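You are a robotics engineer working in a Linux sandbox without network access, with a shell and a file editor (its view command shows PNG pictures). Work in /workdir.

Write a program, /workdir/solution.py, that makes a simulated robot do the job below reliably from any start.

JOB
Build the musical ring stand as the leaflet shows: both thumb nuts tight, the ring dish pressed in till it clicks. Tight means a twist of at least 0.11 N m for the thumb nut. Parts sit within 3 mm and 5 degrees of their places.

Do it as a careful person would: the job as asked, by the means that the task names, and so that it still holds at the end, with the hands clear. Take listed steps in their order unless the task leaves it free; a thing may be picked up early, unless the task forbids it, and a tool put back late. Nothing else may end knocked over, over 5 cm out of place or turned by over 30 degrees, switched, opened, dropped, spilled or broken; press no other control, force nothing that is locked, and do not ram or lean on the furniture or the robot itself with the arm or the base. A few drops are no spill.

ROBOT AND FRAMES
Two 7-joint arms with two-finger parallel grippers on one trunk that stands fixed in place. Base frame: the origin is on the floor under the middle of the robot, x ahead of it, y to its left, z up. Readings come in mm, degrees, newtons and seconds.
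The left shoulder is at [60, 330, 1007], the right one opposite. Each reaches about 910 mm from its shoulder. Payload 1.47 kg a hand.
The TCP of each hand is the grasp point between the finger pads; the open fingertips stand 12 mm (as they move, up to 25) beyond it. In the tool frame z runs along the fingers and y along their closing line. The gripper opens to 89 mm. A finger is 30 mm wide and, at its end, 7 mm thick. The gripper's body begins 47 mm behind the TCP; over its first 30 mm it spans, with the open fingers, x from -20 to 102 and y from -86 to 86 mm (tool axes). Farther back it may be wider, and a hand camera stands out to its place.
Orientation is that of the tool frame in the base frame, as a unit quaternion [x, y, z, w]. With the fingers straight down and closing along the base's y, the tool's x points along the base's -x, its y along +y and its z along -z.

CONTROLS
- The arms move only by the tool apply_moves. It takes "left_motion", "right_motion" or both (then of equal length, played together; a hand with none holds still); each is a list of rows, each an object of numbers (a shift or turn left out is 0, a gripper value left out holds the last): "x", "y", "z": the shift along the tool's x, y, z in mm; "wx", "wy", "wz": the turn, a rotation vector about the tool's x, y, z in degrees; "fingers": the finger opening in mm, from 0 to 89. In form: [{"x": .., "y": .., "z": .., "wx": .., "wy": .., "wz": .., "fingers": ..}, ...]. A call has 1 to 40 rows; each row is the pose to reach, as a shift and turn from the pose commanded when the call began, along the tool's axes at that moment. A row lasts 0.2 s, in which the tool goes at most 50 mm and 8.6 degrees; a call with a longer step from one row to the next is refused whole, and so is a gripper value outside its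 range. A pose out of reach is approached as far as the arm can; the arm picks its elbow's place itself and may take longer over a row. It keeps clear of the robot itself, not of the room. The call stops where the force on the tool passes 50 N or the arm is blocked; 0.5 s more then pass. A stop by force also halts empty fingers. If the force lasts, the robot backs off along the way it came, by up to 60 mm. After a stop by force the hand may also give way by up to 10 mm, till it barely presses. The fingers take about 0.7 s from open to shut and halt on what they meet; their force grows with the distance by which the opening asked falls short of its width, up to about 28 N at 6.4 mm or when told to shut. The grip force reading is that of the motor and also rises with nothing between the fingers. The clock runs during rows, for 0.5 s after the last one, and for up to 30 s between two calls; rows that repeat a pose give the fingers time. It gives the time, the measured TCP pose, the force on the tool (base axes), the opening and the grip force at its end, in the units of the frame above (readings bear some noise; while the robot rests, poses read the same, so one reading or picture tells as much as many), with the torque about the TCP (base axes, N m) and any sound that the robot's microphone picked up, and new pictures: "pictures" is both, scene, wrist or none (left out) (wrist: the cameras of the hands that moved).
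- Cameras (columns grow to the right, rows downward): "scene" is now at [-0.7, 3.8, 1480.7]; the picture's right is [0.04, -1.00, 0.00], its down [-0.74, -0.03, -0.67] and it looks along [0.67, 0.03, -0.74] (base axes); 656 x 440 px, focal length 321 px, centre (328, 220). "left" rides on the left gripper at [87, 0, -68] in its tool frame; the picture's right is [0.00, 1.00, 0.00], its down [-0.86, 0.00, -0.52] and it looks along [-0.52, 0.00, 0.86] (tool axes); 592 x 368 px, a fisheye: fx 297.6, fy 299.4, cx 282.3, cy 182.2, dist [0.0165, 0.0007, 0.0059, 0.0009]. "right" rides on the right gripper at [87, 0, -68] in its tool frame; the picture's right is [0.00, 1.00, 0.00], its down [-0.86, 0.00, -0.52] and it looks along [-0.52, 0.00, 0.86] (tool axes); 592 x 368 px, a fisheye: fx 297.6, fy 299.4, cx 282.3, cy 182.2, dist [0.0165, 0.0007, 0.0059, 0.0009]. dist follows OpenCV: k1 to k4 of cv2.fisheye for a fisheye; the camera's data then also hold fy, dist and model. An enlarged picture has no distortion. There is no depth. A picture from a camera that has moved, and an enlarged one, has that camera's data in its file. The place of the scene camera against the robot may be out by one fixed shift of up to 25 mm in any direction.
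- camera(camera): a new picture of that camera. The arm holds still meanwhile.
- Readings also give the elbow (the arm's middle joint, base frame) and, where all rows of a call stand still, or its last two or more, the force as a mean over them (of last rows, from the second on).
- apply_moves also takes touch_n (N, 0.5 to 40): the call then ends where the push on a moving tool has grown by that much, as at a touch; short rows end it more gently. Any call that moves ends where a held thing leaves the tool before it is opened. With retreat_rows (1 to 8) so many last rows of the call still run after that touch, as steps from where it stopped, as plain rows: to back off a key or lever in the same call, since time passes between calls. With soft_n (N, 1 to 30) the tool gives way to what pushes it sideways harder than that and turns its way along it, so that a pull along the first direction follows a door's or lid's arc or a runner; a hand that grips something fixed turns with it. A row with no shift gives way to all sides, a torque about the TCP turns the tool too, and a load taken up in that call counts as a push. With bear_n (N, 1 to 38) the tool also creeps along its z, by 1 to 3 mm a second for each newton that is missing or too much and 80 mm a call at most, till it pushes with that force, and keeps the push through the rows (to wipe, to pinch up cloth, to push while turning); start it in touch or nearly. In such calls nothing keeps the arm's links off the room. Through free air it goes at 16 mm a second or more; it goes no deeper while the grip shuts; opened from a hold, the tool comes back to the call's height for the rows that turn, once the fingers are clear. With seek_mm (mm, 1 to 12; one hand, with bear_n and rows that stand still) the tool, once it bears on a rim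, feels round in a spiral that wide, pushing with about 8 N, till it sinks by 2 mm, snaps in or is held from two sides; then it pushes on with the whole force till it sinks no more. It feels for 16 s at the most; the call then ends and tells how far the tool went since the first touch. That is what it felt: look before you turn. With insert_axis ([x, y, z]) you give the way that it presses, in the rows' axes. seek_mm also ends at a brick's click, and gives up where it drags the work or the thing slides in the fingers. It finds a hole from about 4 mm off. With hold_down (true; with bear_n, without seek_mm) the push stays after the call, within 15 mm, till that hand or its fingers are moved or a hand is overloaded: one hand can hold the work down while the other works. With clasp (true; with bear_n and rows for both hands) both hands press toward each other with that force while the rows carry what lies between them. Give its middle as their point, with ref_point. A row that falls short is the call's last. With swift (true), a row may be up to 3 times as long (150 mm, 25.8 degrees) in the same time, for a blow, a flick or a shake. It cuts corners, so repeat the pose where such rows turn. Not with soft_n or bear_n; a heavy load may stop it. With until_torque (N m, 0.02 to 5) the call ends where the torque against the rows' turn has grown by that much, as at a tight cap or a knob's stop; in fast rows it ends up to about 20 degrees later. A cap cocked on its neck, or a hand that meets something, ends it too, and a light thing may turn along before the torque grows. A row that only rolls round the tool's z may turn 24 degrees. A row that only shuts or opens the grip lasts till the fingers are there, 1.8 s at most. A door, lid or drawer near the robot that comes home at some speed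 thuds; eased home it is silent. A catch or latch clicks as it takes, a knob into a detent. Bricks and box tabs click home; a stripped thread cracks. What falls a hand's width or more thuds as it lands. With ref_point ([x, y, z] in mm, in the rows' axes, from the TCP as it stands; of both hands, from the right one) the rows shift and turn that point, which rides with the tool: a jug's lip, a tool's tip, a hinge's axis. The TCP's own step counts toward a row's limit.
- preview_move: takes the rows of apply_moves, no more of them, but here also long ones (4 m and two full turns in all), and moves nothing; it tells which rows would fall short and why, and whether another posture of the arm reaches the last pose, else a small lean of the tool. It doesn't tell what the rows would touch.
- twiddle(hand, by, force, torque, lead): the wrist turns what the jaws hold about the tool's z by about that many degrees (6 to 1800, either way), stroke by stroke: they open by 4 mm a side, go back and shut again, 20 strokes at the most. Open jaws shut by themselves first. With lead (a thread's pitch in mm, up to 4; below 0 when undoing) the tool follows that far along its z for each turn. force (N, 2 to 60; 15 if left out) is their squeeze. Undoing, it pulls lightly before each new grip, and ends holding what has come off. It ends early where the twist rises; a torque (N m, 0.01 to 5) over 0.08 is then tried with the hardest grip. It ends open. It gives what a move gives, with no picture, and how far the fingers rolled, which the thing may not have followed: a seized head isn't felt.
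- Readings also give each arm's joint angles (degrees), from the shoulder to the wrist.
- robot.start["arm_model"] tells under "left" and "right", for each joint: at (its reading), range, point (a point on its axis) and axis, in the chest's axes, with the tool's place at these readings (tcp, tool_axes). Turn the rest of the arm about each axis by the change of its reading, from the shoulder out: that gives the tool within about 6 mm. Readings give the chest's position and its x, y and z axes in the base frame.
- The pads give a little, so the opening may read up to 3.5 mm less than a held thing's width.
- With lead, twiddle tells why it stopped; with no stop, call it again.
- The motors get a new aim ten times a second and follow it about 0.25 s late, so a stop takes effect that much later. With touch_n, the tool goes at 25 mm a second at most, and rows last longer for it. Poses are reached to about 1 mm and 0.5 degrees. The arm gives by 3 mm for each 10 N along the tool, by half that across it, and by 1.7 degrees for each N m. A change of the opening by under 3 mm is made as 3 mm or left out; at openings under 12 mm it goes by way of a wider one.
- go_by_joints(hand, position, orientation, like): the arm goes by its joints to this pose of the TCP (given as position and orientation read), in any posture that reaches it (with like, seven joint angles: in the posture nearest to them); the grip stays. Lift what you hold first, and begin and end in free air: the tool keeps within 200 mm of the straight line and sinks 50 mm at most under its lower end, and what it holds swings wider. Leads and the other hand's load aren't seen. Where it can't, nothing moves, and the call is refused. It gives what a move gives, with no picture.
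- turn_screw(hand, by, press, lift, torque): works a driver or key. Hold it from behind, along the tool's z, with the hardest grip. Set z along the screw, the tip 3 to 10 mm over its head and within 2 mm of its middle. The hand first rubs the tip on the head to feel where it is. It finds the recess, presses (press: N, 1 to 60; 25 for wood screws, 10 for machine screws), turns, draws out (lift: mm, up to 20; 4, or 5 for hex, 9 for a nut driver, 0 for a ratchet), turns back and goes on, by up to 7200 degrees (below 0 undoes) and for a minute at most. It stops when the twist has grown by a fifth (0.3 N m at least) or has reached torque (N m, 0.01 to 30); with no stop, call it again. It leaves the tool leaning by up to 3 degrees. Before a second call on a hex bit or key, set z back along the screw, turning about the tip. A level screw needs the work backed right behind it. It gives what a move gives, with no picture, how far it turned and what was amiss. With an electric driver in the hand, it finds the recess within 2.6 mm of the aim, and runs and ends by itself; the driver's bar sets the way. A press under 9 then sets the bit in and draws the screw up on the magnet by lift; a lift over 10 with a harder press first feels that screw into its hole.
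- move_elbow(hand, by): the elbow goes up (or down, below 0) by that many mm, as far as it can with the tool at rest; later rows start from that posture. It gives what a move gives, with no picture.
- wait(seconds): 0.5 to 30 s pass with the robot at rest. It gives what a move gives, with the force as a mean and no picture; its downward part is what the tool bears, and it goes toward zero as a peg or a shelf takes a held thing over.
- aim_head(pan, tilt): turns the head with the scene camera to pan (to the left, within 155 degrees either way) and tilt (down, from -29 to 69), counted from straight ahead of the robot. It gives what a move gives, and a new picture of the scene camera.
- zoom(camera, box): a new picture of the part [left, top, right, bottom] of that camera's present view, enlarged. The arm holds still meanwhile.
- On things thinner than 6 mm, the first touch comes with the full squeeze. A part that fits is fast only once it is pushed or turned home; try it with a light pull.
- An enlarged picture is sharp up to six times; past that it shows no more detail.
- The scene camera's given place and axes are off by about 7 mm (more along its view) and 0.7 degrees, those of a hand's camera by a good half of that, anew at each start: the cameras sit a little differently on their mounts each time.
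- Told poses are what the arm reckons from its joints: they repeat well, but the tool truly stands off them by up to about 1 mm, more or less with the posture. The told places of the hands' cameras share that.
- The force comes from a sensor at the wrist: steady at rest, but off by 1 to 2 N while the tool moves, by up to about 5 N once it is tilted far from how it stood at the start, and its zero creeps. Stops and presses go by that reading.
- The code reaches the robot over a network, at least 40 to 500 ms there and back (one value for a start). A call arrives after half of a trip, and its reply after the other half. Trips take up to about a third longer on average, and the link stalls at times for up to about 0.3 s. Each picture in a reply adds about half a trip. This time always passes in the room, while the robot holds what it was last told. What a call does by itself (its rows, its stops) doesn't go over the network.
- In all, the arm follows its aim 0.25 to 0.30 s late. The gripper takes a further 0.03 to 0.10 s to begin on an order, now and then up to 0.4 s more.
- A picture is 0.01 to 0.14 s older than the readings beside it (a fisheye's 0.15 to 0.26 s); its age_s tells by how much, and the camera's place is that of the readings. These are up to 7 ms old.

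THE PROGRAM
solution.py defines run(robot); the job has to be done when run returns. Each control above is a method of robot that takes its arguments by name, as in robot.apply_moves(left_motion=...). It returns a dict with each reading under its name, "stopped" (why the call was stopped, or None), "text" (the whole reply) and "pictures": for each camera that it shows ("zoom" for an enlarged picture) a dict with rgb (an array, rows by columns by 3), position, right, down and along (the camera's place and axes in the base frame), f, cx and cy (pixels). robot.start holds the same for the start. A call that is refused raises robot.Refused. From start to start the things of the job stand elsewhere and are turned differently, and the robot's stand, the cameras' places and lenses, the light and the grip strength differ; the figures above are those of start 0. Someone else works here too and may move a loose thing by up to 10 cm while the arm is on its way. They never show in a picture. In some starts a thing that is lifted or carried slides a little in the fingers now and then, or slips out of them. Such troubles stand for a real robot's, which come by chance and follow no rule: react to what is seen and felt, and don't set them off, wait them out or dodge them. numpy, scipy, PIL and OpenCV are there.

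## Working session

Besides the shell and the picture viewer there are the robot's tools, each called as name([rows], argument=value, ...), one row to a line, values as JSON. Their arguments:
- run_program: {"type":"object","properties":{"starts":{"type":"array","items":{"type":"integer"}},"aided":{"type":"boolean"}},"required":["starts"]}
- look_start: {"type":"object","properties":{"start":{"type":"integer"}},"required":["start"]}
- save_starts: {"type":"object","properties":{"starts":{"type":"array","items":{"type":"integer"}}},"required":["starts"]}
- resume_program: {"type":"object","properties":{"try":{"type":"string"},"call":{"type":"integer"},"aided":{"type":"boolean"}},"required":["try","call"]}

Start 0 reads:
t: 0.0
left_position: [429.8, 317.5, 1007.5]
left_orientation: [-0.001, 1.0, 0.0, 0.0]
left_ft_force: [0.0, 0.0, 0.0]
left_ft_torque: [0.0, 0.0, 0.0]
left_opening: 88.8
left_finger_force: 0.1
left_joint angles: [53.1, -29.6, -42.6, 130.0, -20.4, 73.6, -159.6]
left_elbow: [22.0, 440.0, 1280.8]
right_position: [496.4, -606.3, 1019.9]
right_orientation: [-0.001, 1.0, 0.001, 0.001]
right_ft_force: [0.0, 0.0, 0.0]
right_ft_torque: [0.0, 0.0, 0.0]
right_opening: 88.8
right_finger_force: 0.0
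right_joint angles: [-3.5, 8.6, -31.3, 99.2, 4.7, 73.4, 144.1]
right_elbow: [145.9, -362.1, 1289.9]
chest position: [0.0, 0.0, 1007.0]
chest axes: [[1.0, 0.0004, 0.0], [-0.0004, 1.0, 0.0], [0.0, 0.0, 1.0]]
head pan, tilt: [2.2, 47.7]
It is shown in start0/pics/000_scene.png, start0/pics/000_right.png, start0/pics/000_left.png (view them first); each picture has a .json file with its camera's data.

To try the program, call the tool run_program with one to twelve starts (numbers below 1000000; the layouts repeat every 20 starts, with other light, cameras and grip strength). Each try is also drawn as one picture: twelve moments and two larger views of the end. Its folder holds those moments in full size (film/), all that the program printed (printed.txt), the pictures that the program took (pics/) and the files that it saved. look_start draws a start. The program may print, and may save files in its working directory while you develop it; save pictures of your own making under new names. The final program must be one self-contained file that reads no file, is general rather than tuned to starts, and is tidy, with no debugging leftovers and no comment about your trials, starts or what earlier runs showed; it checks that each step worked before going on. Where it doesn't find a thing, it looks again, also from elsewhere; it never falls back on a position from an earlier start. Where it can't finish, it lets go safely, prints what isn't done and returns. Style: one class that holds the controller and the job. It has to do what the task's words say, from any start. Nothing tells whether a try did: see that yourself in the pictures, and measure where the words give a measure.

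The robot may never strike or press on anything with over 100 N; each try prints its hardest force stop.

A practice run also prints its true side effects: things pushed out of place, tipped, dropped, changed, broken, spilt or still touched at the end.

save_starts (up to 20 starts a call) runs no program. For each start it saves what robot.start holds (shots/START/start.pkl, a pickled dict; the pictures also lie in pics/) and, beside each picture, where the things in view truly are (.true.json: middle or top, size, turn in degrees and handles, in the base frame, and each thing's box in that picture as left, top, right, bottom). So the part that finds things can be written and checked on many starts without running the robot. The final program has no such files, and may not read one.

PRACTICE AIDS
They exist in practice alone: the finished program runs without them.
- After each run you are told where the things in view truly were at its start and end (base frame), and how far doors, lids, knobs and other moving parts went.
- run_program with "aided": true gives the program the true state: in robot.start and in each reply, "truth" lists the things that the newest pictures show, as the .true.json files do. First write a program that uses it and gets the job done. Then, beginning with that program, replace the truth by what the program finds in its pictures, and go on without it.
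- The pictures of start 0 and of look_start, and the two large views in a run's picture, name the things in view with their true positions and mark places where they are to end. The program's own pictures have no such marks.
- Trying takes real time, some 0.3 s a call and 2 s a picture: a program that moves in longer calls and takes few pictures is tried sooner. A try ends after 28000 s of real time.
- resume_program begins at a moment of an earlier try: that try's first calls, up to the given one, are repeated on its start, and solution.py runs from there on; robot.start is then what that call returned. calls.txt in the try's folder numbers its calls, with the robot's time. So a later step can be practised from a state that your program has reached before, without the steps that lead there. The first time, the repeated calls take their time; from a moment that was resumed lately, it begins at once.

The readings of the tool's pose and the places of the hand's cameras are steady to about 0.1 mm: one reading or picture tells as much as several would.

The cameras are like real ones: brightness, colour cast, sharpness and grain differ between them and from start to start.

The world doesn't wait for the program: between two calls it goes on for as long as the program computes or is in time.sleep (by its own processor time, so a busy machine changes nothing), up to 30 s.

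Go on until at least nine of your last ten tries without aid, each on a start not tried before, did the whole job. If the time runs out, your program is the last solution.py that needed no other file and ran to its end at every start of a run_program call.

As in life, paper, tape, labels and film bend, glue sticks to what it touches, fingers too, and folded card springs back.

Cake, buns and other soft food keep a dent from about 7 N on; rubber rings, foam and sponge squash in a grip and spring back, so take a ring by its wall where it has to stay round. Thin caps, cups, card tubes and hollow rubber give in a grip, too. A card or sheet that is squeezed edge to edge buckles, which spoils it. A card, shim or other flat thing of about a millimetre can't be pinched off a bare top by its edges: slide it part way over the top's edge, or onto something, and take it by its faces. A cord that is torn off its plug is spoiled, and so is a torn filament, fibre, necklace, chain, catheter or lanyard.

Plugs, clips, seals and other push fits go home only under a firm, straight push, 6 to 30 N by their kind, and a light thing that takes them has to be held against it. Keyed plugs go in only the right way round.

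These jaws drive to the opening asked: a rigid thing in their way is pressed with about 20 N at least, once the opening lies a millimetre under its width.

```bash
cd /workdir; ls -laR . | head -50; cat start0/pics/*.json; nproc; free -g
```

```text
.:
total 16
drwxr-xr-x  4 agent agent 4096 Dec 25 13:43 .
drwxr-xr-x 22 root  root  4096 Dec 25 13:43 ..
drwxr-xr-x  2 agent agent 4096 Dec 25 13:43 pics
drwxr-xr-x  3 agent agent 4096 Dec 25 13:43 start0

./pics:
total 8
drwxr-xr-x 2 agent agent 4096 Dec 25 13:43 .
drwxr-xr-x 4 agent agent 4096 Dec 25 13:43 ..

./start0:
total 12
drwxr-xr-x 3 agent agent 4096 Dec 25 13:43 .
drwxr-xr-x 4 agent agent 4096 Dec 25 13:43 ..
drwxr-xr-x 2 agent agent 4096 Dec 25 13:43 pics

./start0/pics:
total 1052
drwxr-xr-x 2 agent agent   4096 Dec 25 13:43 .
drwxr-xr-x 3 agent agent   4096 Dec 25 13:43 ..
-rw-r--r-- 1 agent agent    268 Jan  1  1970 000_left.json
-rw-r--r-- 1 agent agent 281019 Jan  1  1970 000_left.png
-rw-r--r-- 1 agent agent    268 Jan  1  1970 000_right.json
-rw-r--r-- 1 agent agent 343269 Jan  1  1970 000_right.png
-rw-r--r-- 1 agent agent    192 Jan  1  1970 000_scene.json
-rw-r--r-- 1 agent agent 426214 Jan  1  1970 000_scene.png
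{"position": [342.5, 318.0, 1074.6], "right": [-0.0034, 1.0, 0.0008], "down": [0.8557, 0.0025, 0.5174], "along": [0.5174, 0.0024, -0.8557], "f": 297.6, "cx": 282.3, "cy": 182.2, "fy": 299.4, "dist": [0.0165, 0.0007, 0.0059, 0.0009], "model": "fisheye", "age_s": 0.204}{"position": [409.3, -606.4, 1088.2], "right": [-0.0027, 1.0, 0.0019], "down": [0.8549, 0.0013, 0.5187], "along": [0.5187, 0.0031, -0.8549], "f": 297.6, "cx": 282.3, "cy": 182.2, "fy": 299.4, "dist": [0.0165, 0.0007, 0.0059, 0.0009], "model": "fisheye", "age_s": 0.23}{"position": [-0.7, 3.8, 1480.7], "right": [0.0383, -0.9993, 0.0], "down": [-0.7391, -0.0283, -0.673], "along": [0.6725, 0.0258, -0.7396], "f": 320.7, "cx": 328.0, "cy": 220.0, "age_s": 0.036}2
               total        used        free      shared  buff/cache   available
Mem:               3           0           3           0           0           3
Swap:              0           0           0
```

View /workdir/start0/pics/000_scene.png

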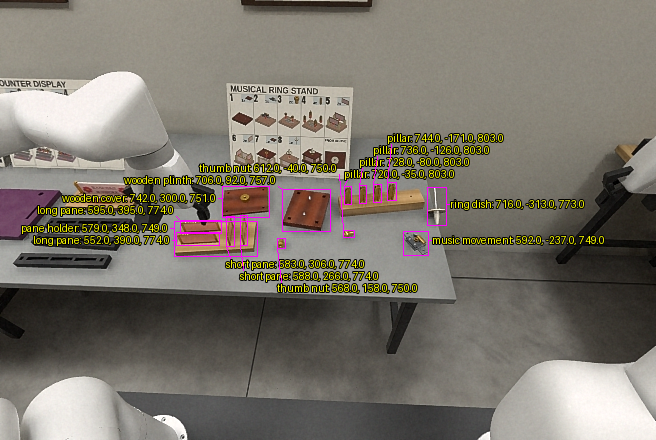

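View /workdir/start0/pics/000_right.png

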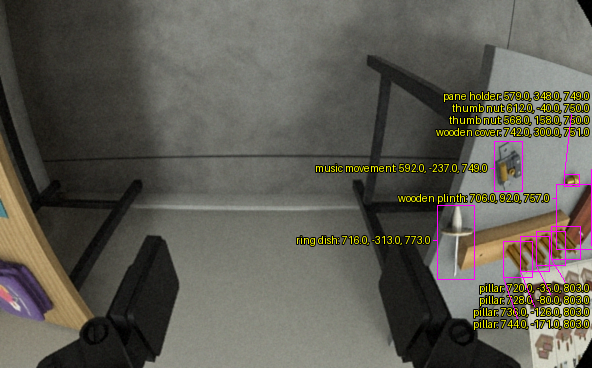

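View /workdir/start0/pics/000_left.png

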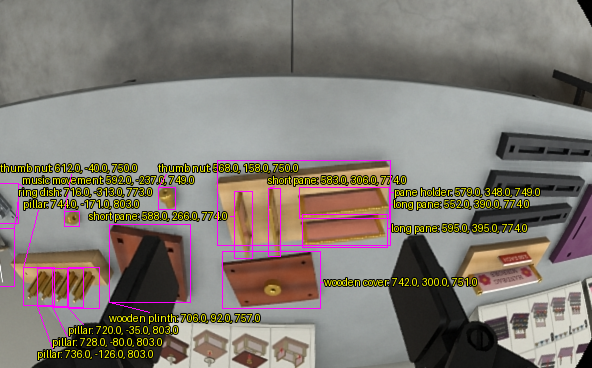

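save_starts(starts=[0,1,2,3,4,5,6,7,8,9,10,11,12,13,14,15,16,17,18,19])

```text
shots/0: start.pkl, pics/000_scene.true.json, pics/000_right.true.json, pics/000_left.true.json
shots/1: start.pkl, pics/000_scene.true.json, pics/000_right.true.json, pics/000_left.true.json
shots/2: start.pkl, pics/000_scene.true.json, pics/000_right.true.json, pics/000_left.true.json
shots/3: start.pkl, pics/000_scene.true.json, pics/000_right.true.json, pics/000_left.true.json
shots/4: start.pkl, pics/000_scene.true.json, pics/000_right.true.json, pics/000_left.true.json
shots/5: start.pkl, pics/000_scene.true.json, pics/000_right.true.json, pics/000_left.true.json
shots/6: start.pkl, pics/000_scene.true.json, pics/000_right.true.json, pics/000_left.true.json
shots/7: start.pkl, pics/000_scene.true.json, pics/000_right.true.json, pics/000_left.true.json
shots/8: start.pkl, pics/000_scene.true.json, pics/000_right.true.json, pics/000_left.true.json
shots/9: start.pkl, pics/000_scene.true.json, pics/000_right.true.json, pics/000_left.true.json
shots/10: start.pkl, pics/000_scene.true.json, pics/000_right.true.json, pics/000_left.true.json
shots/11: start.pkl, pics/000_scene.true.json, pics/000_right.true.json, pics/000_left.true.json
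shots/12: start.pkl, pics/000_scene.true.json, pics/000_right.true.json, pics/000_left.true.json
shots/13: start.pkl, pics/000_scene.true.json, pics/000_right.true.json, pics/000_left.true.json
shots/14: start.pkl, pics/000_scene.true.json, pics/000_right.true.json, pics/000_left.true.json
shots/15: start.pkl, pics/000_scene.true.json, pics/000_right.true.json, pics/000_left.true.json
shots/16: start.pkl, pics/000_scene.true.json, pics/000_right.true.json, pics/000_left.true.json
shots/17: start.pkl, pics/000_scene.true.json, pics/000_right.true.json, pics/000_left.true.json
shots/18: start.pkl, pics/000_scene.true.json, pics/000_right.true.json, pics/000_left.true.json
shots/19: start.pkl, pics/000_scene.true.json, pics/000_right.true.json, pics/000_left.true.json
```

```bash
cd /workdir; cat > solution.py <<'EOF'
import numpy as np
from PIL import Image
def run(robot):
    print(robot.start.keys())
    print(robot.start.get('text'))
    print(robot.start.get('arm_model'))
    print(robot.start.get('truth'))
    r = robot.zoom(camera='scene', box=[220,78,360,172])
    print(r['text'])
    r = robot.zoom(camera='scene', box=[222,90,292,137])
    r = robot.zoom(camera='scene', box=[285,90,355,137])
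    r = robot.zoom(camera='scene', box=[222,128,292,175])
    r = robot.zoom(camera='scene', box=[285,128,355,175])
    r = robot.zoom(camera='scene', box=[165,175,295,262])
    r = robot.zoom(camera='scene', box=[270,175,370,242])
    r = robot.zoom(camera='scene', box=[335,175,455,262])
EOF
```

```text
(no output)
```

run_program(starts=[0], aided=true)

```text
start 0: the program ran to its end; ended at 3 s after 8 calls; force stops 0; side effects: none; picture: runs/002_start0/film.png
truly, at the start (base frame, mm): wooden plinth middle [706.0, 92.0, 757.0], turned 171.0 degrees; music movement middle [592.0, -237.0, 749.0], turned -149.0 degrees; pillar middle [720.0, -35.0, 803.0], turned -80.0 degrees; pillar middle [728.0, -80.0, 803.0], turned -80.0 degrees; pillar middle [736.0, -126.0, 803.0], turned -80.0 degrees; pillar middle [744.0, -171.0, 803.0], turned -80.0 degrees; long pane middle [552.0, 390.0, 774.0], turned -84.0 degrees; long pane middle [595.0, 395.0, 774.0], turned -84.0 degrees; short pane middle [583.0, 306.0, 774.0], turned 6.0 degrees; short pane middle [588.0, 266.0, 774.0], turned 6.0 degrees; wooden cover middle [742.0, 300.0, 751.0], turned -79.0 degrees; thumb nut middle [568.0, 158.0, 750.0], turned 3.0 degrees; thumb nut middle [612.0, -40.0, 750.0], turned -69.0 degrees; ring dish middle [716.0, -313.0, 773.0], turned -139.0 degrees; pane holder middle [579.0, 348.0, 749.0], turned -84.0 degrees
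truly, at the end (base frame, mm): wooden plinth middle [706.0, 92.0, 757.0], turned 171.0 degrees; music movement middle [592.0, -237.0, 749.0], turned -149.0 degrees; pillar middle [720.0, -35.0, 803.0], turned -80.0 degrees; pillar middle [728.0, -80.0, 803.0], turned -80.0 degrees; pillar middle [736.0, -126.0, 803.0], turned -80.0 degrees; pillar middle [744.0, -171.0, 803.0], turned -80.0 degrees; long pane middle [552.0, 390.0, 774.0], turned -84.0 degrees; long pane middle [595.0, 395.0, 774.0], turned -84.0 degrees; short pane middle [583.0, 306.0, 774.0], turned 6.0 degrees; short pane middle [588.0, 266.0, 774.0], turned 6.0 degrees; wooden cover middle [742.0, 300.0, 751.0], turned -79.0 degrees; thumb nut middle [568.0, 158.0, 750.0], turned 3.0 degrees; thumb nut middle [612.0, -40.0, 750.0], turned -69.0 degrees; ring dish middle [716.0, -313.0, 773.0], turned -139.0 degrees; pane holder middle [579.0, 348.0, 749.0], turned -84.0 degrees
: [[0.0, 0.0, 1.0], [0.0604, 0.9982, 0.0], [0.1486, -0.009, 0.9889], [0.5643, 0.8219, -0.0773], [0.7776, -0.5607, -0.2845], [0.5853, 0.8108, 0.0018], [0.0018, 0.0009, -1.0]], 'slides': [False, False, False, False, False, False, False], 'tcp': [496.0, -606.6, 13.0], 'tool_axes': [[-1.0, -0.0006, -0.0018], [-0.0006, 1.0, 0.0009], [0.0018, 0.0009, -1.0]]}}
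[{'name': 'wooden plinth', 'centre': [706.0, 92.0, 757.0], 'size': [150.0, 120.0, 34.0], 'yaw': 171.0, 'tilt': 0, 'foot_top_z': [740.0, 774.0]}, {'name': 'music movement', 'centre': [592.0, -237.0, 749.0], 'size': [92.0, 42.0, 19.0], 'yaw': -149.0, 'tilt': 0, 'foot_top_z': [740.0, 759.0]}, {'name': 'pillar', 'centre': [720.0, -35.0, 803.0], 'size': [17.0, 17.0, 77.0], 'yaw': -80.0, 'tilt': 0, 'foot_top_z': [764.0, 841.0]}, {'name': 'pillar', 'centre': [728.0, -80.0, 803.0], 'size': [17.0, 17.0, 77.0], 'yaw': -80.0, 'tilt': 0, 'foot_top_z': [764.0, 841.0]}, {'name': 'pillar', 'centre': [736.0, -126.0, 803.0], 'size': [17.0, 17.0, 77.0], 'yaw': -80.0, 'tilt': 0, 'foot_top_z': [764.0, 841.0]}, {'name': 'pillar', 'centre': [744.0, -171.0, 803.0], 'size': [17.0, 17.0, 77.0], 'yaw': -80.0, 'tilt': 0, 'foot_top_z': [764.0, 841.0]}, {'name': 'long pane', 'centre': [552.0, 390.0, 774.0], 'size': [105.0, 4.0, 54.0], 'yaw': -84.0, 'tilt': 0, 'foot_top_z': [747.0, 801.0]}, {'name': 'long pane', 'centre': [595.0, 395.0, 774.0], 'size': [105.0, 4.0, 54.0], 'yaw': -84.0, 'tilt': 0, 'foot_top_z': [747.0, 801.0]}, {'name': 'short pane', 'centre': [583.0, 306.0, 774.0], 'size': [75.0, 4.0, 54.0], 'yaw': 6.0, 'tilt': 0, 'foot_top_z': [747.0, 801.0]}, {'name': 'short pane', 'centre': [588.0, 266.0, 774.0], 'size': [75.0, 4.0, 54.0], 'yaw': 6.0, 'tilt': 0, 'foot_top_z': [747.0, 801.0]}, {'name': 'wooden cover', 'centre': [742.0, 300.0, 751.0], 'size': [146.0, 116.0, 22.0], 'yaw': -79.0, 'tilt': 0, 'foot_top_z': [740.0, 762.0]}, {'name': 'thumb nut', 'centre': [568.0, 158.0, 750.0], 'size': [21.0, 21.0, 27.0], 'yaw': 3.0, 'tilt': 77, 'foot_top_z': [736.0, 763.0]}, {'name': 'thumb nut', 'centre': [612.0, -40.0, 750.0], 'size': [21.0, 21.0, 27.0], 'yaw': -69.0, 'tilt': 77, 'foot_top_z': [736.0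, 763.0]}, {'name': 'ring dish', 'centre': [716.0, -313.0, 773.0], 'size': [55.0, 55.0, 120.0], 'yaw': -139.0, 'tilt': 121, 'foot_top_z': [711.0, 835.0]}, {'name': 'pane holder', 'centre': [579.0, 348.0, 749.0], 'size': [220.0, 105.0, 18.0], 'yaw': -84.0, 'tilt': 0, 'foot_top_z': [740.0, 758.0]}]
4.68 times; it has an f, cx and cy of its own
```

```bash
cd /workdir; ls -R runs | head -60; cat runs/002_start0/printed.txt | head -c 6000; cat runs/002_start0/calls.txt
```

```text
runs:
002_start0

runs/002_start0:
calls.txt
film
film.png
pics
printed.txt
solution.py

runs/002_start0/film:
00_0s.png
01_0s.png
02_0s.png
03_0s.png
04_0s.png
05_0s.png
06_3s.png
07_3s.png
08_3s.png
09_3s.png
10_3s.png
11_3s.png

runs/002_start0/pics:
000_left.json
000_left.png
000_right.json
000_right.png
000_scene.json
000_scene.png
001_zoom.json
001_zoom.png
002_zoom.json
002_zoom.png
003_zoom.json
003_zoom.png
004_zoom.json
004_zoom.png
005_zoom.json
005_zoom.png
006_zoom.json
006_zoom.png
007_zoom.json
007_zoom.png
008_zoom.json
008_zoom.png
dict_keys(['stopped', 'text', 't', 'left_position', 'left_orientation', 'left_ft_force', 'left_ft_torque', 'left_opening', 'left_finger_force', 'left_joint angles', 'left_elbow', 'right_position', 'right_orientation', 'right_ft_force', 'right_ft_torque', 'right_opening', 'right_finger_force', 'right_joint angles', 'right_elbow', 'chest position', 'chest axes', 'head pan, tilt', 'truth', 'pictures', 'arm_model'])
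t: 0.0
left_position: [429.8, 317.5, 1007.5]
left_orientation: [-0.001, 1.0, 0.0, 0.0]
left_ft_force: [0.0, 0.0, 0.0]
left_ft_torque: [0.0, 0.0, 0.0]
left_opening: 88.8
left_finger_force: 0.1
left_joint angles: [53.1, -29.6, -42.6, 130.0, -20.4, 73.6, -159.6]
left_elbow: [22.0, 440.0, 1280.8]
right_position: [496.4, -606.3, 1019.9]
right_orientation: [-0.001, 1.0, 0.001, 0.001]
right_ft_force: [0.0, 0.0, 0.0]
right_ft_torque: [0.0, 0.0, 0.0]
right_opening: 88.8
right_finger_force: 0.0
right_joint angles: [-3.5, 8.6, -31.3, 99.2, 4.7, 73.4, 144.1]
right_elbow: [145.9, -362.1, 1289.9]
chest position: [0.0, 0.0, 1007.0]
chest axes: [[1.0, 0.0004, 0.0], [-0.0004, 1.0, 0.0], [0.0, 0.0, 1.0]]
head pan, tilt: [2.2, 47.7]
{'left': {'at': [53.06, -29.55, -42.61, 130.02, -20.36, 73.65, -159.57], 'range': [[-175.0, 175.0], [-116.0, 118.0], [-175.0, 175.0], [-3.0, 181.0], [-175.0, 175.0], [-95.0, 178.0], [-175.0, 175.0]], 'point': [[60.0, 330.0, 0.0], [60.0, 330.0, 0.0], [-26.8, 445.5, 254.9], [21.8, 440.0, 273.9], [358.4, 343.8, 247.3], [358.4, 343.8, 247.3], [429.7, 317.4, 150.3]], 'axis': [[0.0, 0.0, -1.0], [0.7993, 0.6009, 0.0], [0.2964, -0.3943, -0.8699], [0.2344, 0.913, -0.3339], [-0.8996, 0.3339, 0.2814], [0.3479, 0.9375, -0.0001], [-0.0002, 0.0001, 1.0]], 'slides': [False, False, False, False, False, False, False], 'tcp': [429.7, 317.3, 0.5], 'tool_axes': [[-1.0, -0.0012, -0.0002], [-0.0012, 1.0, -0.0001], [0.0002, -0.0001, -1.0]]}, 'right': {'at': [-3.46, 8.56, -31.3, 99.25, 4.73, 73.42, 144.15], 'range': [[-175.0, 175.0], [-116.0, 118.0], [-175.0, 175.0], [-3.0, 181.0], [-175.0, 175.0], [-95.0, 178.0], [-175.0, 175.0]], 'point': [[60.0, -330.0, 0.0], [60.0, -330.0, 0.0], [103.5, -332.6, 289.7], [146.2, -362.5, 283.1], [434.0, -562.4, 259.7], [434.0, -562.4, 259.7], [495.8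, -606.7, 162.8]], 'axis': [[0.0, 0.0, 1.0], [0.0604, 0.9982, 0.0], [0.1486, -0.009, 0.9889], [0.5643, 0.8219, -0.0773], [0.7776, -0.5607, -0.2845], [0.5853, 0.8108, 0.0018], [0.0018, 0.0009, -1.0]], 'slides': [False, False, False, False, False, False, False], 'tcp': [496.0, -606.6, 13.0], 'tool_axes': [[-1.0, -0.0006, -0.0018], [-0.0006, 1.0, 0.0009], [0.0018, 0.0009, -1.0]]}}
[{'name': 'wooden plinth', 'centre': [706.0, 92.0, 757.0], 'size': [150.0, 120.0, 34.0], 'yaw': 171.0, 'tilt': 0, 'foot_top_z': [740.0, 774.0]}, {'name': 'music movement', 'centre': [592.0, -237.0, 749.0], 'size': [92.0, 42.0, 19.0], 'yaw': -149.0, 'tilt': 0, 'foot_top_z': [740.0, 759.0]}, {'name': 'pillar', 'centre': [720.0, -35.0, 803.0], 'size': [17.0, 17.0, 77.0], 'yaw': -80.0, 'tilt': 0, 'foot_top_z': [764.0, 841.0]}, {'name': 'pillar', 'centre': [728.0, -80.0, 803.0], 'size': [17.0, 17.0, 77.0], 'yaw': -80.0, 'tilt': 0, 'foot_top_z': [764.0, 841.0]}, {'name': 'pillar', 'centre': [736.0, -126.0, 803.0], 'size': [17.0, 17.0, 77.0], 'yaw': -80.0, 'tilt': 0, 'foot_top_z': [764.0, 841.0]}, {'name': 'pillar', 'centre': [744.0, -171.0, 803.0], 'size': [17.0, 17.0, 77.0], 'yaw': -80.0, 'tilt': 0, 'foot_top_z': [764.0, 841.0]}, {'name': 'long pane', 'centre': [552.0, 390.0, 774.0], 'size': [105.0, 4.0, 54.0], 'yaw': -84.0, 'tilt': 0, 'foot_top_z': [747.0, 801.0]}, {'name': 'long pane', 'centre': [595.0, 395.0, 774.0], 'size': [105.0, 4.0, 54.0], 'yaw': -84.0, 'tilt': 0, 'foot_top_z': [747.0, 801.0]}, {'name': 'short pane', 'centre': [583.0, 306.0, 774.0], 'size': [75.0, 4.0, 54.0], 'yaw': 6.0, 'tilt': 0, 'foot_top_z': [747.0, 801.0]}, {'name': 'short pane', 'centre': [588.0, 266.0, 774.0], 'size': [75.0, 4.0, 54.0], 'yaw': 6.0, 'tilt': 0, 'foot_top_z': [747.0, 801.0]}, {'name': 'wooden cover', 'centre':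 [742.0, 300.0, 751.0], 'size': [146.0, 116.0, 22.0], 'yaw': -79.0, 'tilt': 0, 'foot_top_z': [740.0, 762.0]}, {'name': 'thumb nut', 'centre': [568.0, 158.0, 750.0], 'size': [21.0, 21.0, 27.0], 'yaw': 3.0, 'tilt': 77, 'foot_top_z': [736.0, 763.0]}, {'name': 'thumb nut', 'centre': [612.0, -40.0, 750.0], 'size': [21.0, 21.0, 27.0], 'yaw': -69.0, 'tilt': 77, 'foot_top_z': [736.0, 763.0]}, {'name': 'ring dish', 'centre': [716.0, -313.0, 773.0], 'size': [55.0, 55.0, 120.0], 'yaw': -139.0, 'tilt': 121, 'foot_top_z': [711.0, 835.0]}, {'name': 'pane holder', 'centre': [579.0, 348.0, 749.0], 'size': [220.0, 105.0, 18.0], 'yaw': -84.0, 'tilt': 0, 'foot_top_z': [740.0, 758.0]}]
4.68 times; it has an f, cx and cy of its own
1 0.1 s zoom
2 0.5 s zoom
3 0.9 s zoom
4 1.3 s zoom
5 1.7 s zoom
6 2.0 s zoom
7 2.4 s zoom
8 2.8 s zoom
```

View /workdir/runs/002_start0/pics/001_zoom.png

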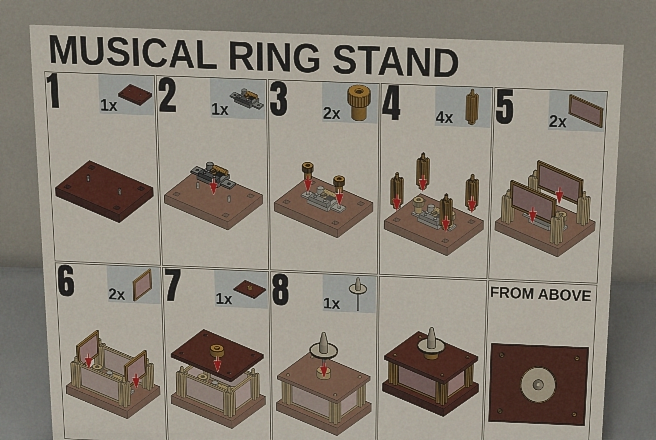

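View /workdir/runs/002_start0/film.png

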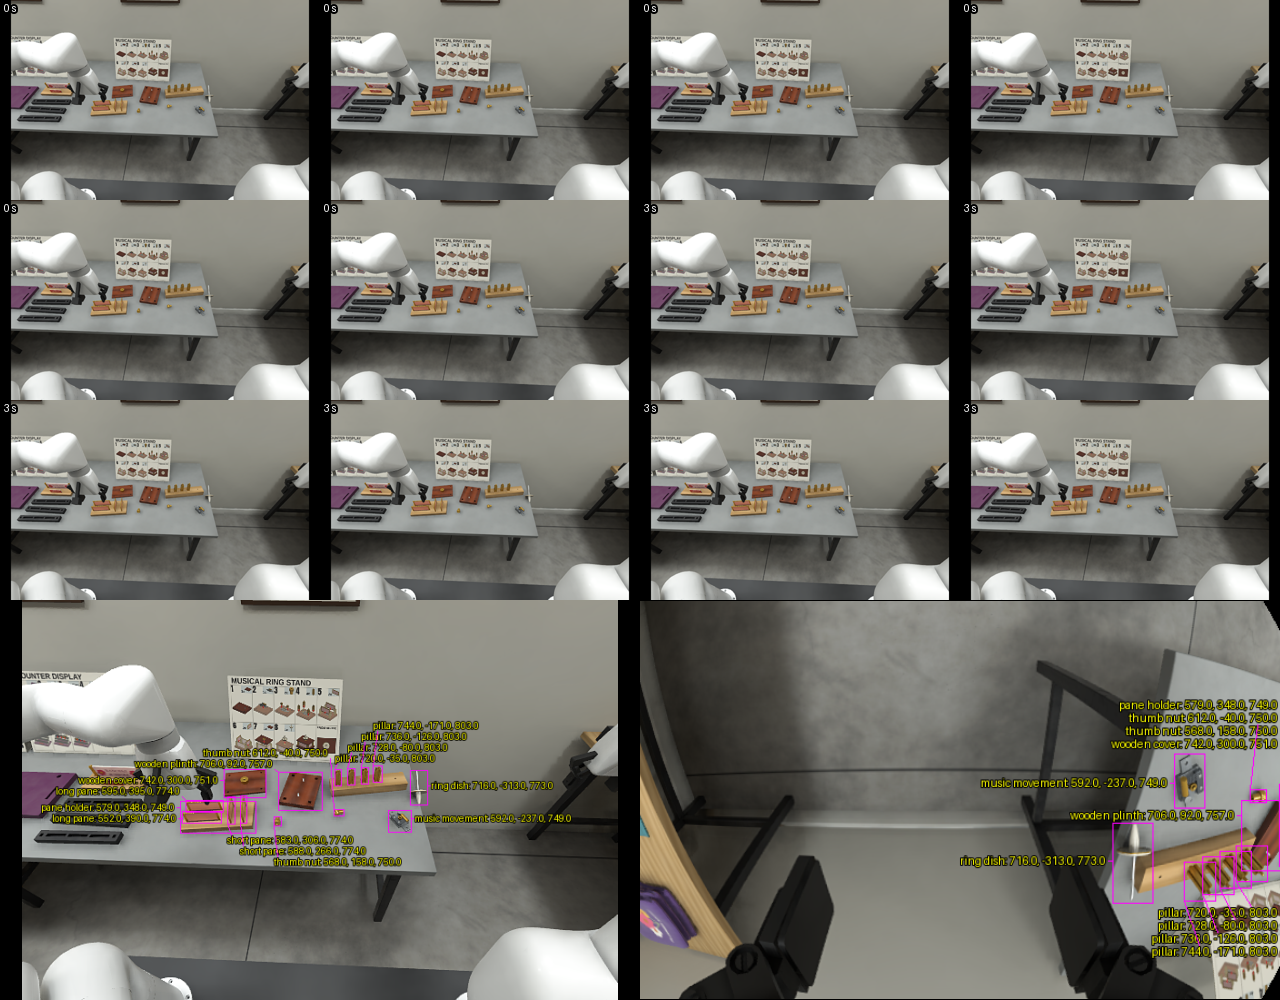

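View /workdir/runs/002_start0/pics/006_zoom.png

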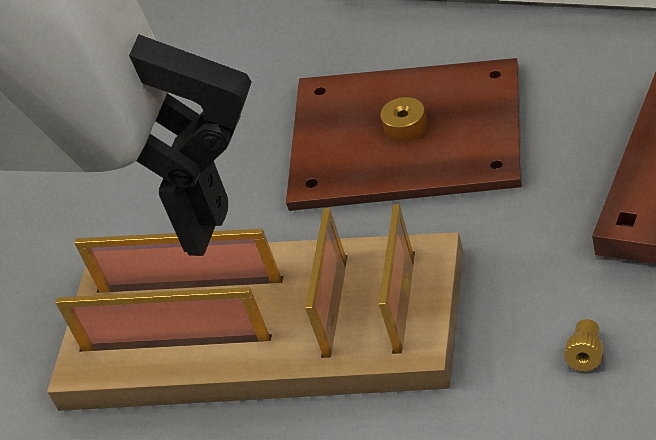

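View /workdir/runs/002_start0/pics/008_zoom.png

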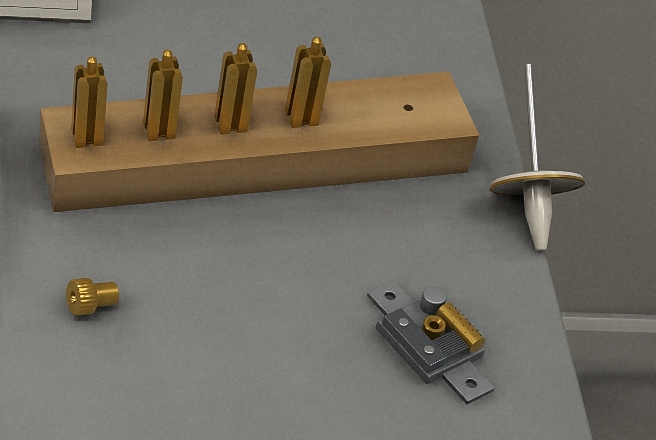

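```bash
cd /workdir; python3 -c "
from PIL import Image
ims=[Image.open(f'runs/002_start0/pics/00{i}_zoom.png') for i in (2,3,4,5)]
W,H=ims[0].size
o=Image.new('RGB',(2*W,2*H))
for i,im in enumerate(ims): o.paste(im,((i%2)*W,(i//2)*H))
o.save('/tmp/a.png')
"
cat > /tmp/lay.py <<'EOF'
import pickle,json,glob
for s in range(20):
    seen={}
    for c in ('scene','left','right'):
        d=json.load(open(f'shots/{s}/pics/000_{c}.true.json'))
        if s==0 and c=='scene': print(d)
        T=d if isinstance(d,list) else d.get('things',d)
        for t in T:
            seen[(t['name'],tuple(t.get('centre',t.get('middle',[0]))))]=t
    st=pickle.load(open(f'shots/{s}/start.pkl','rb'))
    print('==',s,st['left_position'],st['right_position'],st['head pan, tilt'],st['chest position'],st['pictures']['scene']['position'])
    for k,t in seen.items():
        print('   ',t['name'],t.get('centre'),t.get('size'),t.get('yaw'),t.get('tilt'))
EOF
python3 /tmp/lay.py | head -120
```

```text
{'time_s': 0.0, 'things': [{'name': 'wooden plinth', 'centre': [706.0, 92.0, 757.0], 'size': [150.0, 120.0, 34.0], 'yaw': 171.0, 'tilt': 0, 'foot_top_z': [740.0, 774.0], 'box': [282, 189, 330, 231]}, {'name': 'music movement', 'centre': [592.0, -237.0, 749.0], 'size': [92.0, 42.0, 19.0], 'yaw': -149.0, 'tilt': 0, 'foot_top_z': [740.0, 759.0], 'box': [403, 231, 428, 255]}, {'name': 'pillar', 'centre': [720.0, -35.0, 803.0], 'size': [17.0, 17.0, 77.0], 'yaw': -80.0, 'tilt': 0, 'foot_top_z': [764.0, 841.0], 'box': [344, 186, 351, 204]}, {'name': 'pillar', 'centre': [728.0, -80.0, 803.0], 'size': [17.0, 17.0, 77.0], 'yaw': -80.0, 'tilt': 0, 'foot_top_z': [764.0, 841.0], 'box': [359, 185, 366, 203]}, {'name': 'pillar', 'centre': [736.0, -126.0, 803.0], 'size': [17.0, 17.0, 77.0], 'yaw': -80.0, 'tilt':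 0, 'foot_top_z': [764.0, 841.0], 'box': [373, 184, 381, 202]}, {'name': 'pillar', 'centre': [744.0, -171.0, 803.0], 'size': [17.0, 17.0, 77.0], 'yaw': -80.0, 'tilt': 0, 'foot_top_z': [764.0, 841.0], 'box': [387, 182, 396, 200]}, {'name': 'long pane', 'centre': [552.0, 390.0, 774.0], 'size': [105.0, 4.0, 54.0], 'yaw': -84.0, 'tilt': 0, 'foot_top_z': [747.0, 801.0], 'box': [176, 232, 219, 245]}, {'name': 'long pane', 'centre': [595.0, 395.0, 774.0], 'size': [105.0, 4.0, 54.0], 'yaw': -84.0, 'tilt': 0, 'foot_top_z': [747.0, 801.0], 'box': [180, 220, 221, 233]}, {'name': 'short pane', 'centre': [583.0, 306.0, 774.0], 'size': [75.0, 4.0, 54.0], 'yaw': 6.0, 'tilt': 0, 'foot_top_z': [747.0, 801.0], 'box': [226, 216, 234, 246]}, {'name': 'short pane', 'centre': [588.0, 266.0, 774.0], 'size': [75.0, 4.0, 54.0], 'yaw': 6.0, 'tilt': 0, 'foot_top_z': [747.0, 801.0], 'box': [240, 215, 247, 245]}, {'name': 'wooden cover', 'centre': [742.0, 300.0, 751.0], 'size': [146.0, 116.0, 22.0], 'yaw': -79.0, 'tilt': 0, 'foot_top_z': [740.0, 762.0], 'box': [222, 186, 269, 217]}, {'name': 'thumb nut', 'centre': [568.0, 158.0, 750.0], 'size': [21.0, 21.0, 27.0], 'yaw': 3.0, 'tilt': 77, 'foot_top_z': [736.0, 763.0], 'box': [277, 238, 285, 248]}, {'name': 'thumb nut', 'centre': [612.0, -40.0, 750.0], 'size': [21.0, 21.0, 27.0], 'yaw': -69.0, 'tilt': 77, 'foot_top_z': [736.0, 763.0], 'box': [343, 230, 354, 237]}, {'name': 'ring dish', 'centre': [716.0, -313.0, 773.0], 'size': [55.0, 55.0, 120.0], 'yaw': -139.0, 'tilt': 121, 'foot_top_z': [711.0, 835.0], 'box': [427, 187, 446, 225]}, {'name': 'pane holder', 'centre': [579.0, 348.0, 749.0], 'size': [220.0, 105.0, 18.0], 'yaw': -84.0, 'tilt': 0, 'foot_top_z': [740.0, 758.0], 'box': [174, 221, 257, 256]}]}
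== 0 [429.8, 317.5, 1007.5] [496.4, -606.3, 1019.9] [2.2, 47.7] [0.0, 0.0, 1007.0] [-7.0000e-01  3.8000e+00  1.4807e+03]
    wooden plinth [706.0, 92.0, 757.0] [150.0, 120.0, 34.0] 171.0 0
    music movement [592.0, -237.0, 749.0] [92.0, 42.0, 19.0] -149.0 0
    pillar [720.0, -35.0, 803.0] [17.0, 17.0, 77.0] -80.0 0
    pillar [728.0, -80.0, 803.0] [17.0, 17.0, 77.0] -80.0 0
    pillar [736.0, -126.0, 803.0] [17.0, 17.0, 77.0] -80.0 0
    pillar [744.0, -171.0, 803.0] [17.0, 17.0, 77.0] -80.0 0
    long pane [552.0, 390.0, 774.0] [105.0, 4.0, 54.0] -84.0 0
    long pane [595.0, 395.0, 774.0] [105.0, 4.0, 54.0] -84.0 0
    short pane [583.0, 306.0, 774.0] [75.0, 4.0, 54.0] 6.0 0
    short pane [588.0, 266.0, 774.0] [75.0, 4.0, 54.0] 6.0 0
    wooden cover [742.0, 300.0, 751.0] [146.0, 116.0, 22.0] -79.0 0
    thumb nut [568.0, 158.0, 750.0] [21.0, 21.0, 27.0] 3.0 77
    thumb nut [612.0, -40.0, 750.0] [21.0, 21.0, 27.0] -69.0 77
    ring dish [716.0, -313.0, 773.0] [55.0, 55.0, 120.0] -139.0 121
    pane holder [579.0, 348.0, 749.0] [220.0, 105.0, 18.0] -84.0 0
== 1 [398.9, 234.6, 1060.4] [401.9, -538.4, 1083.6] [16.7, 54.9] [0.1, -0.0, 1007.0] [ -14.6   26.3 1468.6]
    wooden plinth [524.0, 102.0, 757.0] [150.0, 120.0, 34.0] 166.0 0
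    music movement [488.0, -180.0, 749.0] [92.0, 42.0, 19.0] -155.0 0
    pillar [645.0, -36.0, 803.0] [17.0, 17.0, 77.0] -93.0 0
    pillar [643.0, -82.0, 803.0] [17.0, 17.0, 77.0] -93.0 0
    pillar [640.0, -128.0, 803.0] [17.0, 17.0, 77.0] -93.0 0
    pillar [638.0, -174.0, 803.0] [17.0, 17.0, 77.0] -93.0 0
    long pane [454.0, 373.0, 774.0] [105.0, 4.0, 54.0] -87.0 0
    long pane [498.0, 375.0, 774.0] [105.0, 4.0, 54.0] -87.0 0
    short pane [480.0, 287.0, 774.0] [75.0, 4.0, 54.0] 3.0 0
    short pane [482.0, 247.0, 774.0] [75.0, 4.0, 54.0] 3.0 0
    wooden cover [704.0, 373.0, 751.0] [146.0, 116.0, 22.0] -21.0 0
    thumb nut [493.0, -12.0, 750.0] [21.0, 21.0, 27.0] 32.0 77
    thumb nut [538.0, -99.0, 750.0] [21.0, 21.0, 27.0] -77.0 77
    ring dish [717.0, 58.0, 773.0] [55.0, 55.0, 120.0] -74.0 121
    pane holder [478.0, 329.0, 749.0] [220.0, 105.0, 18.0] -87.0 0
== 2 [377.8, 103.9, 1092.3] [449.4, -241.7, 1084.8] [1.9, 51.4] [0.1, -0.1, 1006.9] [  -5.6    3.1 1474.4]
    wooden plinth [587.0, -40.0, 757.0] [150.0, 120.0, 34.0] -5.0 0
    music movement [613.0, -262.0, 749.0] [92.0, 42.0, 19.0] 13.0 0
    pillar [736.0, -126.0, 803.0] [17.0, 17.0, 77.0] -83.0 0
    pillar [742.0, -172.0, 803.0] [17.0, 17.0, 77.0] -83.0 0
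    pillar [747.0, -218.0, 803.0] [17.0, 17.0, 77.0] -83.0 0
    pillar [753.0, -263.0, 803.0] [17.0, 17.0, 77.0] -83.0 0
    long pane [513.0, 269.0, 774.0] [105.0, 4.0, 54.0] -96.0 0
    long pane [556.0, 264.0, 774.0] [105.0, 4.0, 54.0] -96.0 0
    short pane [525.0, 180.0, 774.0] [75.0, 4.0, 54.0] -6.0 0
    short pane [521.0, 140.0, 774.0] [75.0, 4.0, 54.0] -6.0 0
    wooden cover [721.0, 192.0, 751.0] [146.0, 116.0, 22.0] 53.0 0
    thumb nut [670.0, -369.0, 750.0] [21.0, 21.0, 27.0] -5.0 77
    thumb nut [581.0, -332.0, 750.0] [21.0, 21.0, 27.0] 108.0 77
    ring dish [491.0, -270.0, 773.0] [55.0, 55.0, 120.0] 73.0 121
    pane holder [530.0, 222.0, 749.0] [220.0, 105.0, 18.0] -96.0 0
    pillar holder [750.0, -236.0, 757.0] [270.0, 60.0, 34.0] -83.0 0
== 3 [439.0, 147.5, 1061.4] [424.2, -185.5, 1084.0] [-2.6, 49.3] [-0.0, -0.1, 1007.0] [  -2.9   -4.5 1477.9]
    wooden plinth [781.0, 6.0, 757.0] [150.0, 120.0, 34.0] 178.0 0
    music movement [590.0, -62.0, 749.0] [92.0, 42.0, 19.0] 177.0 0
    pillar [709.0, -140.0, 803.0] [17.0, 17.0, 77.0] -89.0 0
    pillar [709.0, -186.0, 803.0] [17.0, 17.0, 77.0] -89.0 0
    pillar [710.0, -232.0, 803.0] [17.0, 17.0, 77.0] -89.0 0
    pillar [710.0, -278.0, 803.0] [17.0, 17.0, 77.0] -89.0 0
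    long pane [561.0, 255.0, 774.0] [105.0, 4.0, 54.0] -99.0 0
    long pane [605.0, 248.0, 774.0] [105.0, 4.0, 54.0] -99.0 0
    short pane [569.0, 166.0, 774.0] [75.0, 4.0, 54.0] -9.0 0
    short pane [562.0, 127.0, 774.0] [75.0, 4.0, 54.0] -9.0 0
    wooden cover [758.0, 217.0, 751.0] [146.0, 116.0, 22.0] -158.0 0
    thumb nut [600.0, -327.0, 750.0] [21.0, 21.0, 27.0] -106.0 77
    thumb nut [465.0, -147.0, 750.0] [21.0, 21.0, 27.0] -121.0 77
    ring dish [494.0, -230.0, 773.0] [55.0, 55.0, 120.0] 166.0 121
    pane holder [575.0, 207.0, 749.0] [220.0, 105.0, 18.0] -99.0 0
    pillar holder [710.0, -250.0, 757.0] [270.0, 60.0, 34.0] -89.0 0
== 4 [426.4, 180.3, 1037.4] [424.2, -184.8, 1041.8] [-2.1, 51.1] [-0.1, -0.1, 1007.2] [  -5.3   -3.6 1474.8]
    wooden plinth [515.0, -118.0, 757.0] [150.0, 120.0, 34.0] -164.0 0
    music movement [460.0, -327.0, 749.0] [92.0, 42.0, 19.0] -42.0 0
    pillar [662.0, -108.0, 803.0] [17.0, 17.0, 77.0] -85.0 0
    pillar [666.0, -154.0, 803.0] [17.0, 17.0, 77.0] -85.0 0
    pillar [671.0, -200.0, 803.0] [17.0, 17.0, 77.0] -85.0 0
    pillar [675.0, -246.0, 803.0] [17.0, 17.0, 77.0] -85.0 0
    long pane [495.0, 346.0, 774.0] [105.0, 4.0, 54.0] -82.0 0
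    long pane [538.0, 352.0, 774.0] [105.0, 4.0, 54.0] -82.0 0
    short pane [528.0, 263.0, 774.0] [75.0, 4.0, 54.0] 8.0 0
    short pane [534.0, 223.0, 774.0] [75.0, 4.0, 54.0] 8.0 0
    wooden cover [736.0, 225.0, 751.0] [146.0, 116.0, 22.0] 101.0 0
    thumb nut [524.0, 75.0, 750.0] [21.0, 21.0, 27.0] -159.0 77
    thumb nut [737.0, -37.0, 750.0] [21.0, 21.0, 27.0] -30.0 77
    ring dish [550.0, -258.0, 773.0] [55.0, 55.0, 120.0] 132.0 121
    pane holder [523.0, 304.0, 749.0] [220.0, 105.0, 18.0] -82.0 0
    pillar holder [672.0, -218.0, 757.0] [270.0, 60.0, 34.0] -85.0 0
== 5 [488.0, 216.9, 983.6] [603.0, -264.4, 983.4] [-10.9, 39.8] [-0.1, 0.1, 1006.9] [   6.7  -20.9 1495.4]
    wooden plinth [691.0, -14.0, 757.0] [150.0, 120.0, 34.0] -93.0 0
    music movement [582.0, -155.0, 749.0] [92.0, 42.0, 19.0] 37.0 0
    pillar [722.0, -149.0, 803.0] [17.0, 17.0, 77.0] -84.0 0
    pillar [727.0, -195.0, 803.0] [17.0, 17.0, 77.0] -84.0 0
    pillar [733.0, -240.0, 803.0] [17.0, 17.0, 77.0] -84.0 0
    pillar [738.0, -286.0, 803.0] [17.0, 17.0, 77.0] -84.0 0
    long pane [570.0, 266.0, 774.0] [105.0, 4.0, 54.0] -87.0 0
    long pane [614.0, 269.0, 774.0] [105.0, 4.0, 54.0] -87.0 0
    short pane [597.0, 181.0, 774.0] [75.0, 4.0, 54.0] 3.0 0
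    short pane [600.0, 141.0, 774.0] [75.0, 4.0, 54.0] 3.0 0
    wooden cover [805.0, 217.0, 751.0] [146.0, 116.0, 22.0] 80.0 0
    thumb nut [498.0, -31.0, 750.0] [21.0, 21.0, 27.0] 153.0 77
    thumb nut [642.0, -330.0, 750.0] [21.0, 21.0, 27.0] 60.0 77
    ring dish [834.0, -167.0, 773.0] [55.0, 55.0, 120.0] -116.0 121
    pane holder [595.0, 223.0, 749.0] [220.0, 105.0, 18.0] -87.0 0
    pillar holder [735.0, -258.0, 757.0] [270.0, 60.0, 34.0] -84.0 0
== 6 [435.8, 158.2, 1040.2] [449.6, -668.6, 992.1] [3.8, 53.1] [0.0, -0.1, 1007.0] [  -8.2    6.2 1471.6]
    wooden plinth [598.0, 44.0, 757.0] [150.0, 120.0, 34.0] 58.0 0
    music movement [692.0, -250.0, 749.0] [92.0, 42.0, 19.0] -53.0 0
    pillar [595.0, -114.0, 803.0] [17.0, 17.0, 77.0] -91.0 0
    pillar [594.0, -160.0, 803.0] [17.0, 17.0, 77.0] -91.0 0
    pillar [593.0, -206.0, 803.0] [17.0, 17.0, 77.0] -91.0 0
    pillar [592.0, -252.0, 803.0] [17.0, 17.0, 77.0] -91.0 0
    long pane [422.0, 318.0, 774.0] [105.0, 4.0, 54.0] -71.0 0
    long pane [464.0, 332.0, 774.0] [105.0, 4.0, 54.0] -71.0 0
    short pane [471.0, 243.0, 774.0] [75.0, 4.0, 54.0] 19.0 0
    short pane [483.0, 205.0, 774.0] [75.0, 4.0, 54.0] 19.0 0
    wooden cover [662.0, 293.0, 751.0] [146.0, 116.0, 22.0] 105.0 0
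    thumb nut [478.0, -247.0, 750.0] [21.0, 21.0, 27.0] -24.0 77
    thumb nut [799.0, -333.0, 750.0] [21.0, 21.0, 27.0] -164.0 77
    ring dish [415.0, -145.0, 773.0] [55.0, 55.0, 120.0] -165.0 121
    pane holder [457.0, 282.0, 749.0] [220.0, 105.0, 18.0] -71.0 0
== 7 [491.4, 81.4, 1015.9] [432.7, -269.8, 1015.7] [5.3, 38.2] [0.0, -0.1, 1007.2] [   9.8   10.4 1498.6]
    wooden plinth [591.0, -170.0, 757.0] [150.0, 120.0, 34.0] -29.0 0
    music movement [837.0, -183.0, 749.0] [92.0, 42.0, 19.0] -75.0 0Traceback (most recent call last):
  File "/tmp/lay.py", line 13, in <module>
    print('   ',t['name'],t.get('centre'),t.get('size'),t.get('yaw'),t.get('tilt'))
    ~~~~~^^^^^^^^^^^^^^^^^^^^^^^^^^^^^^^^^^^^^^^^^^^^^^^^^^^^^^^^^^^^^^^^^^^^^^^^^^
BrokenPipeError: [Errno 32] Broken pipe
```

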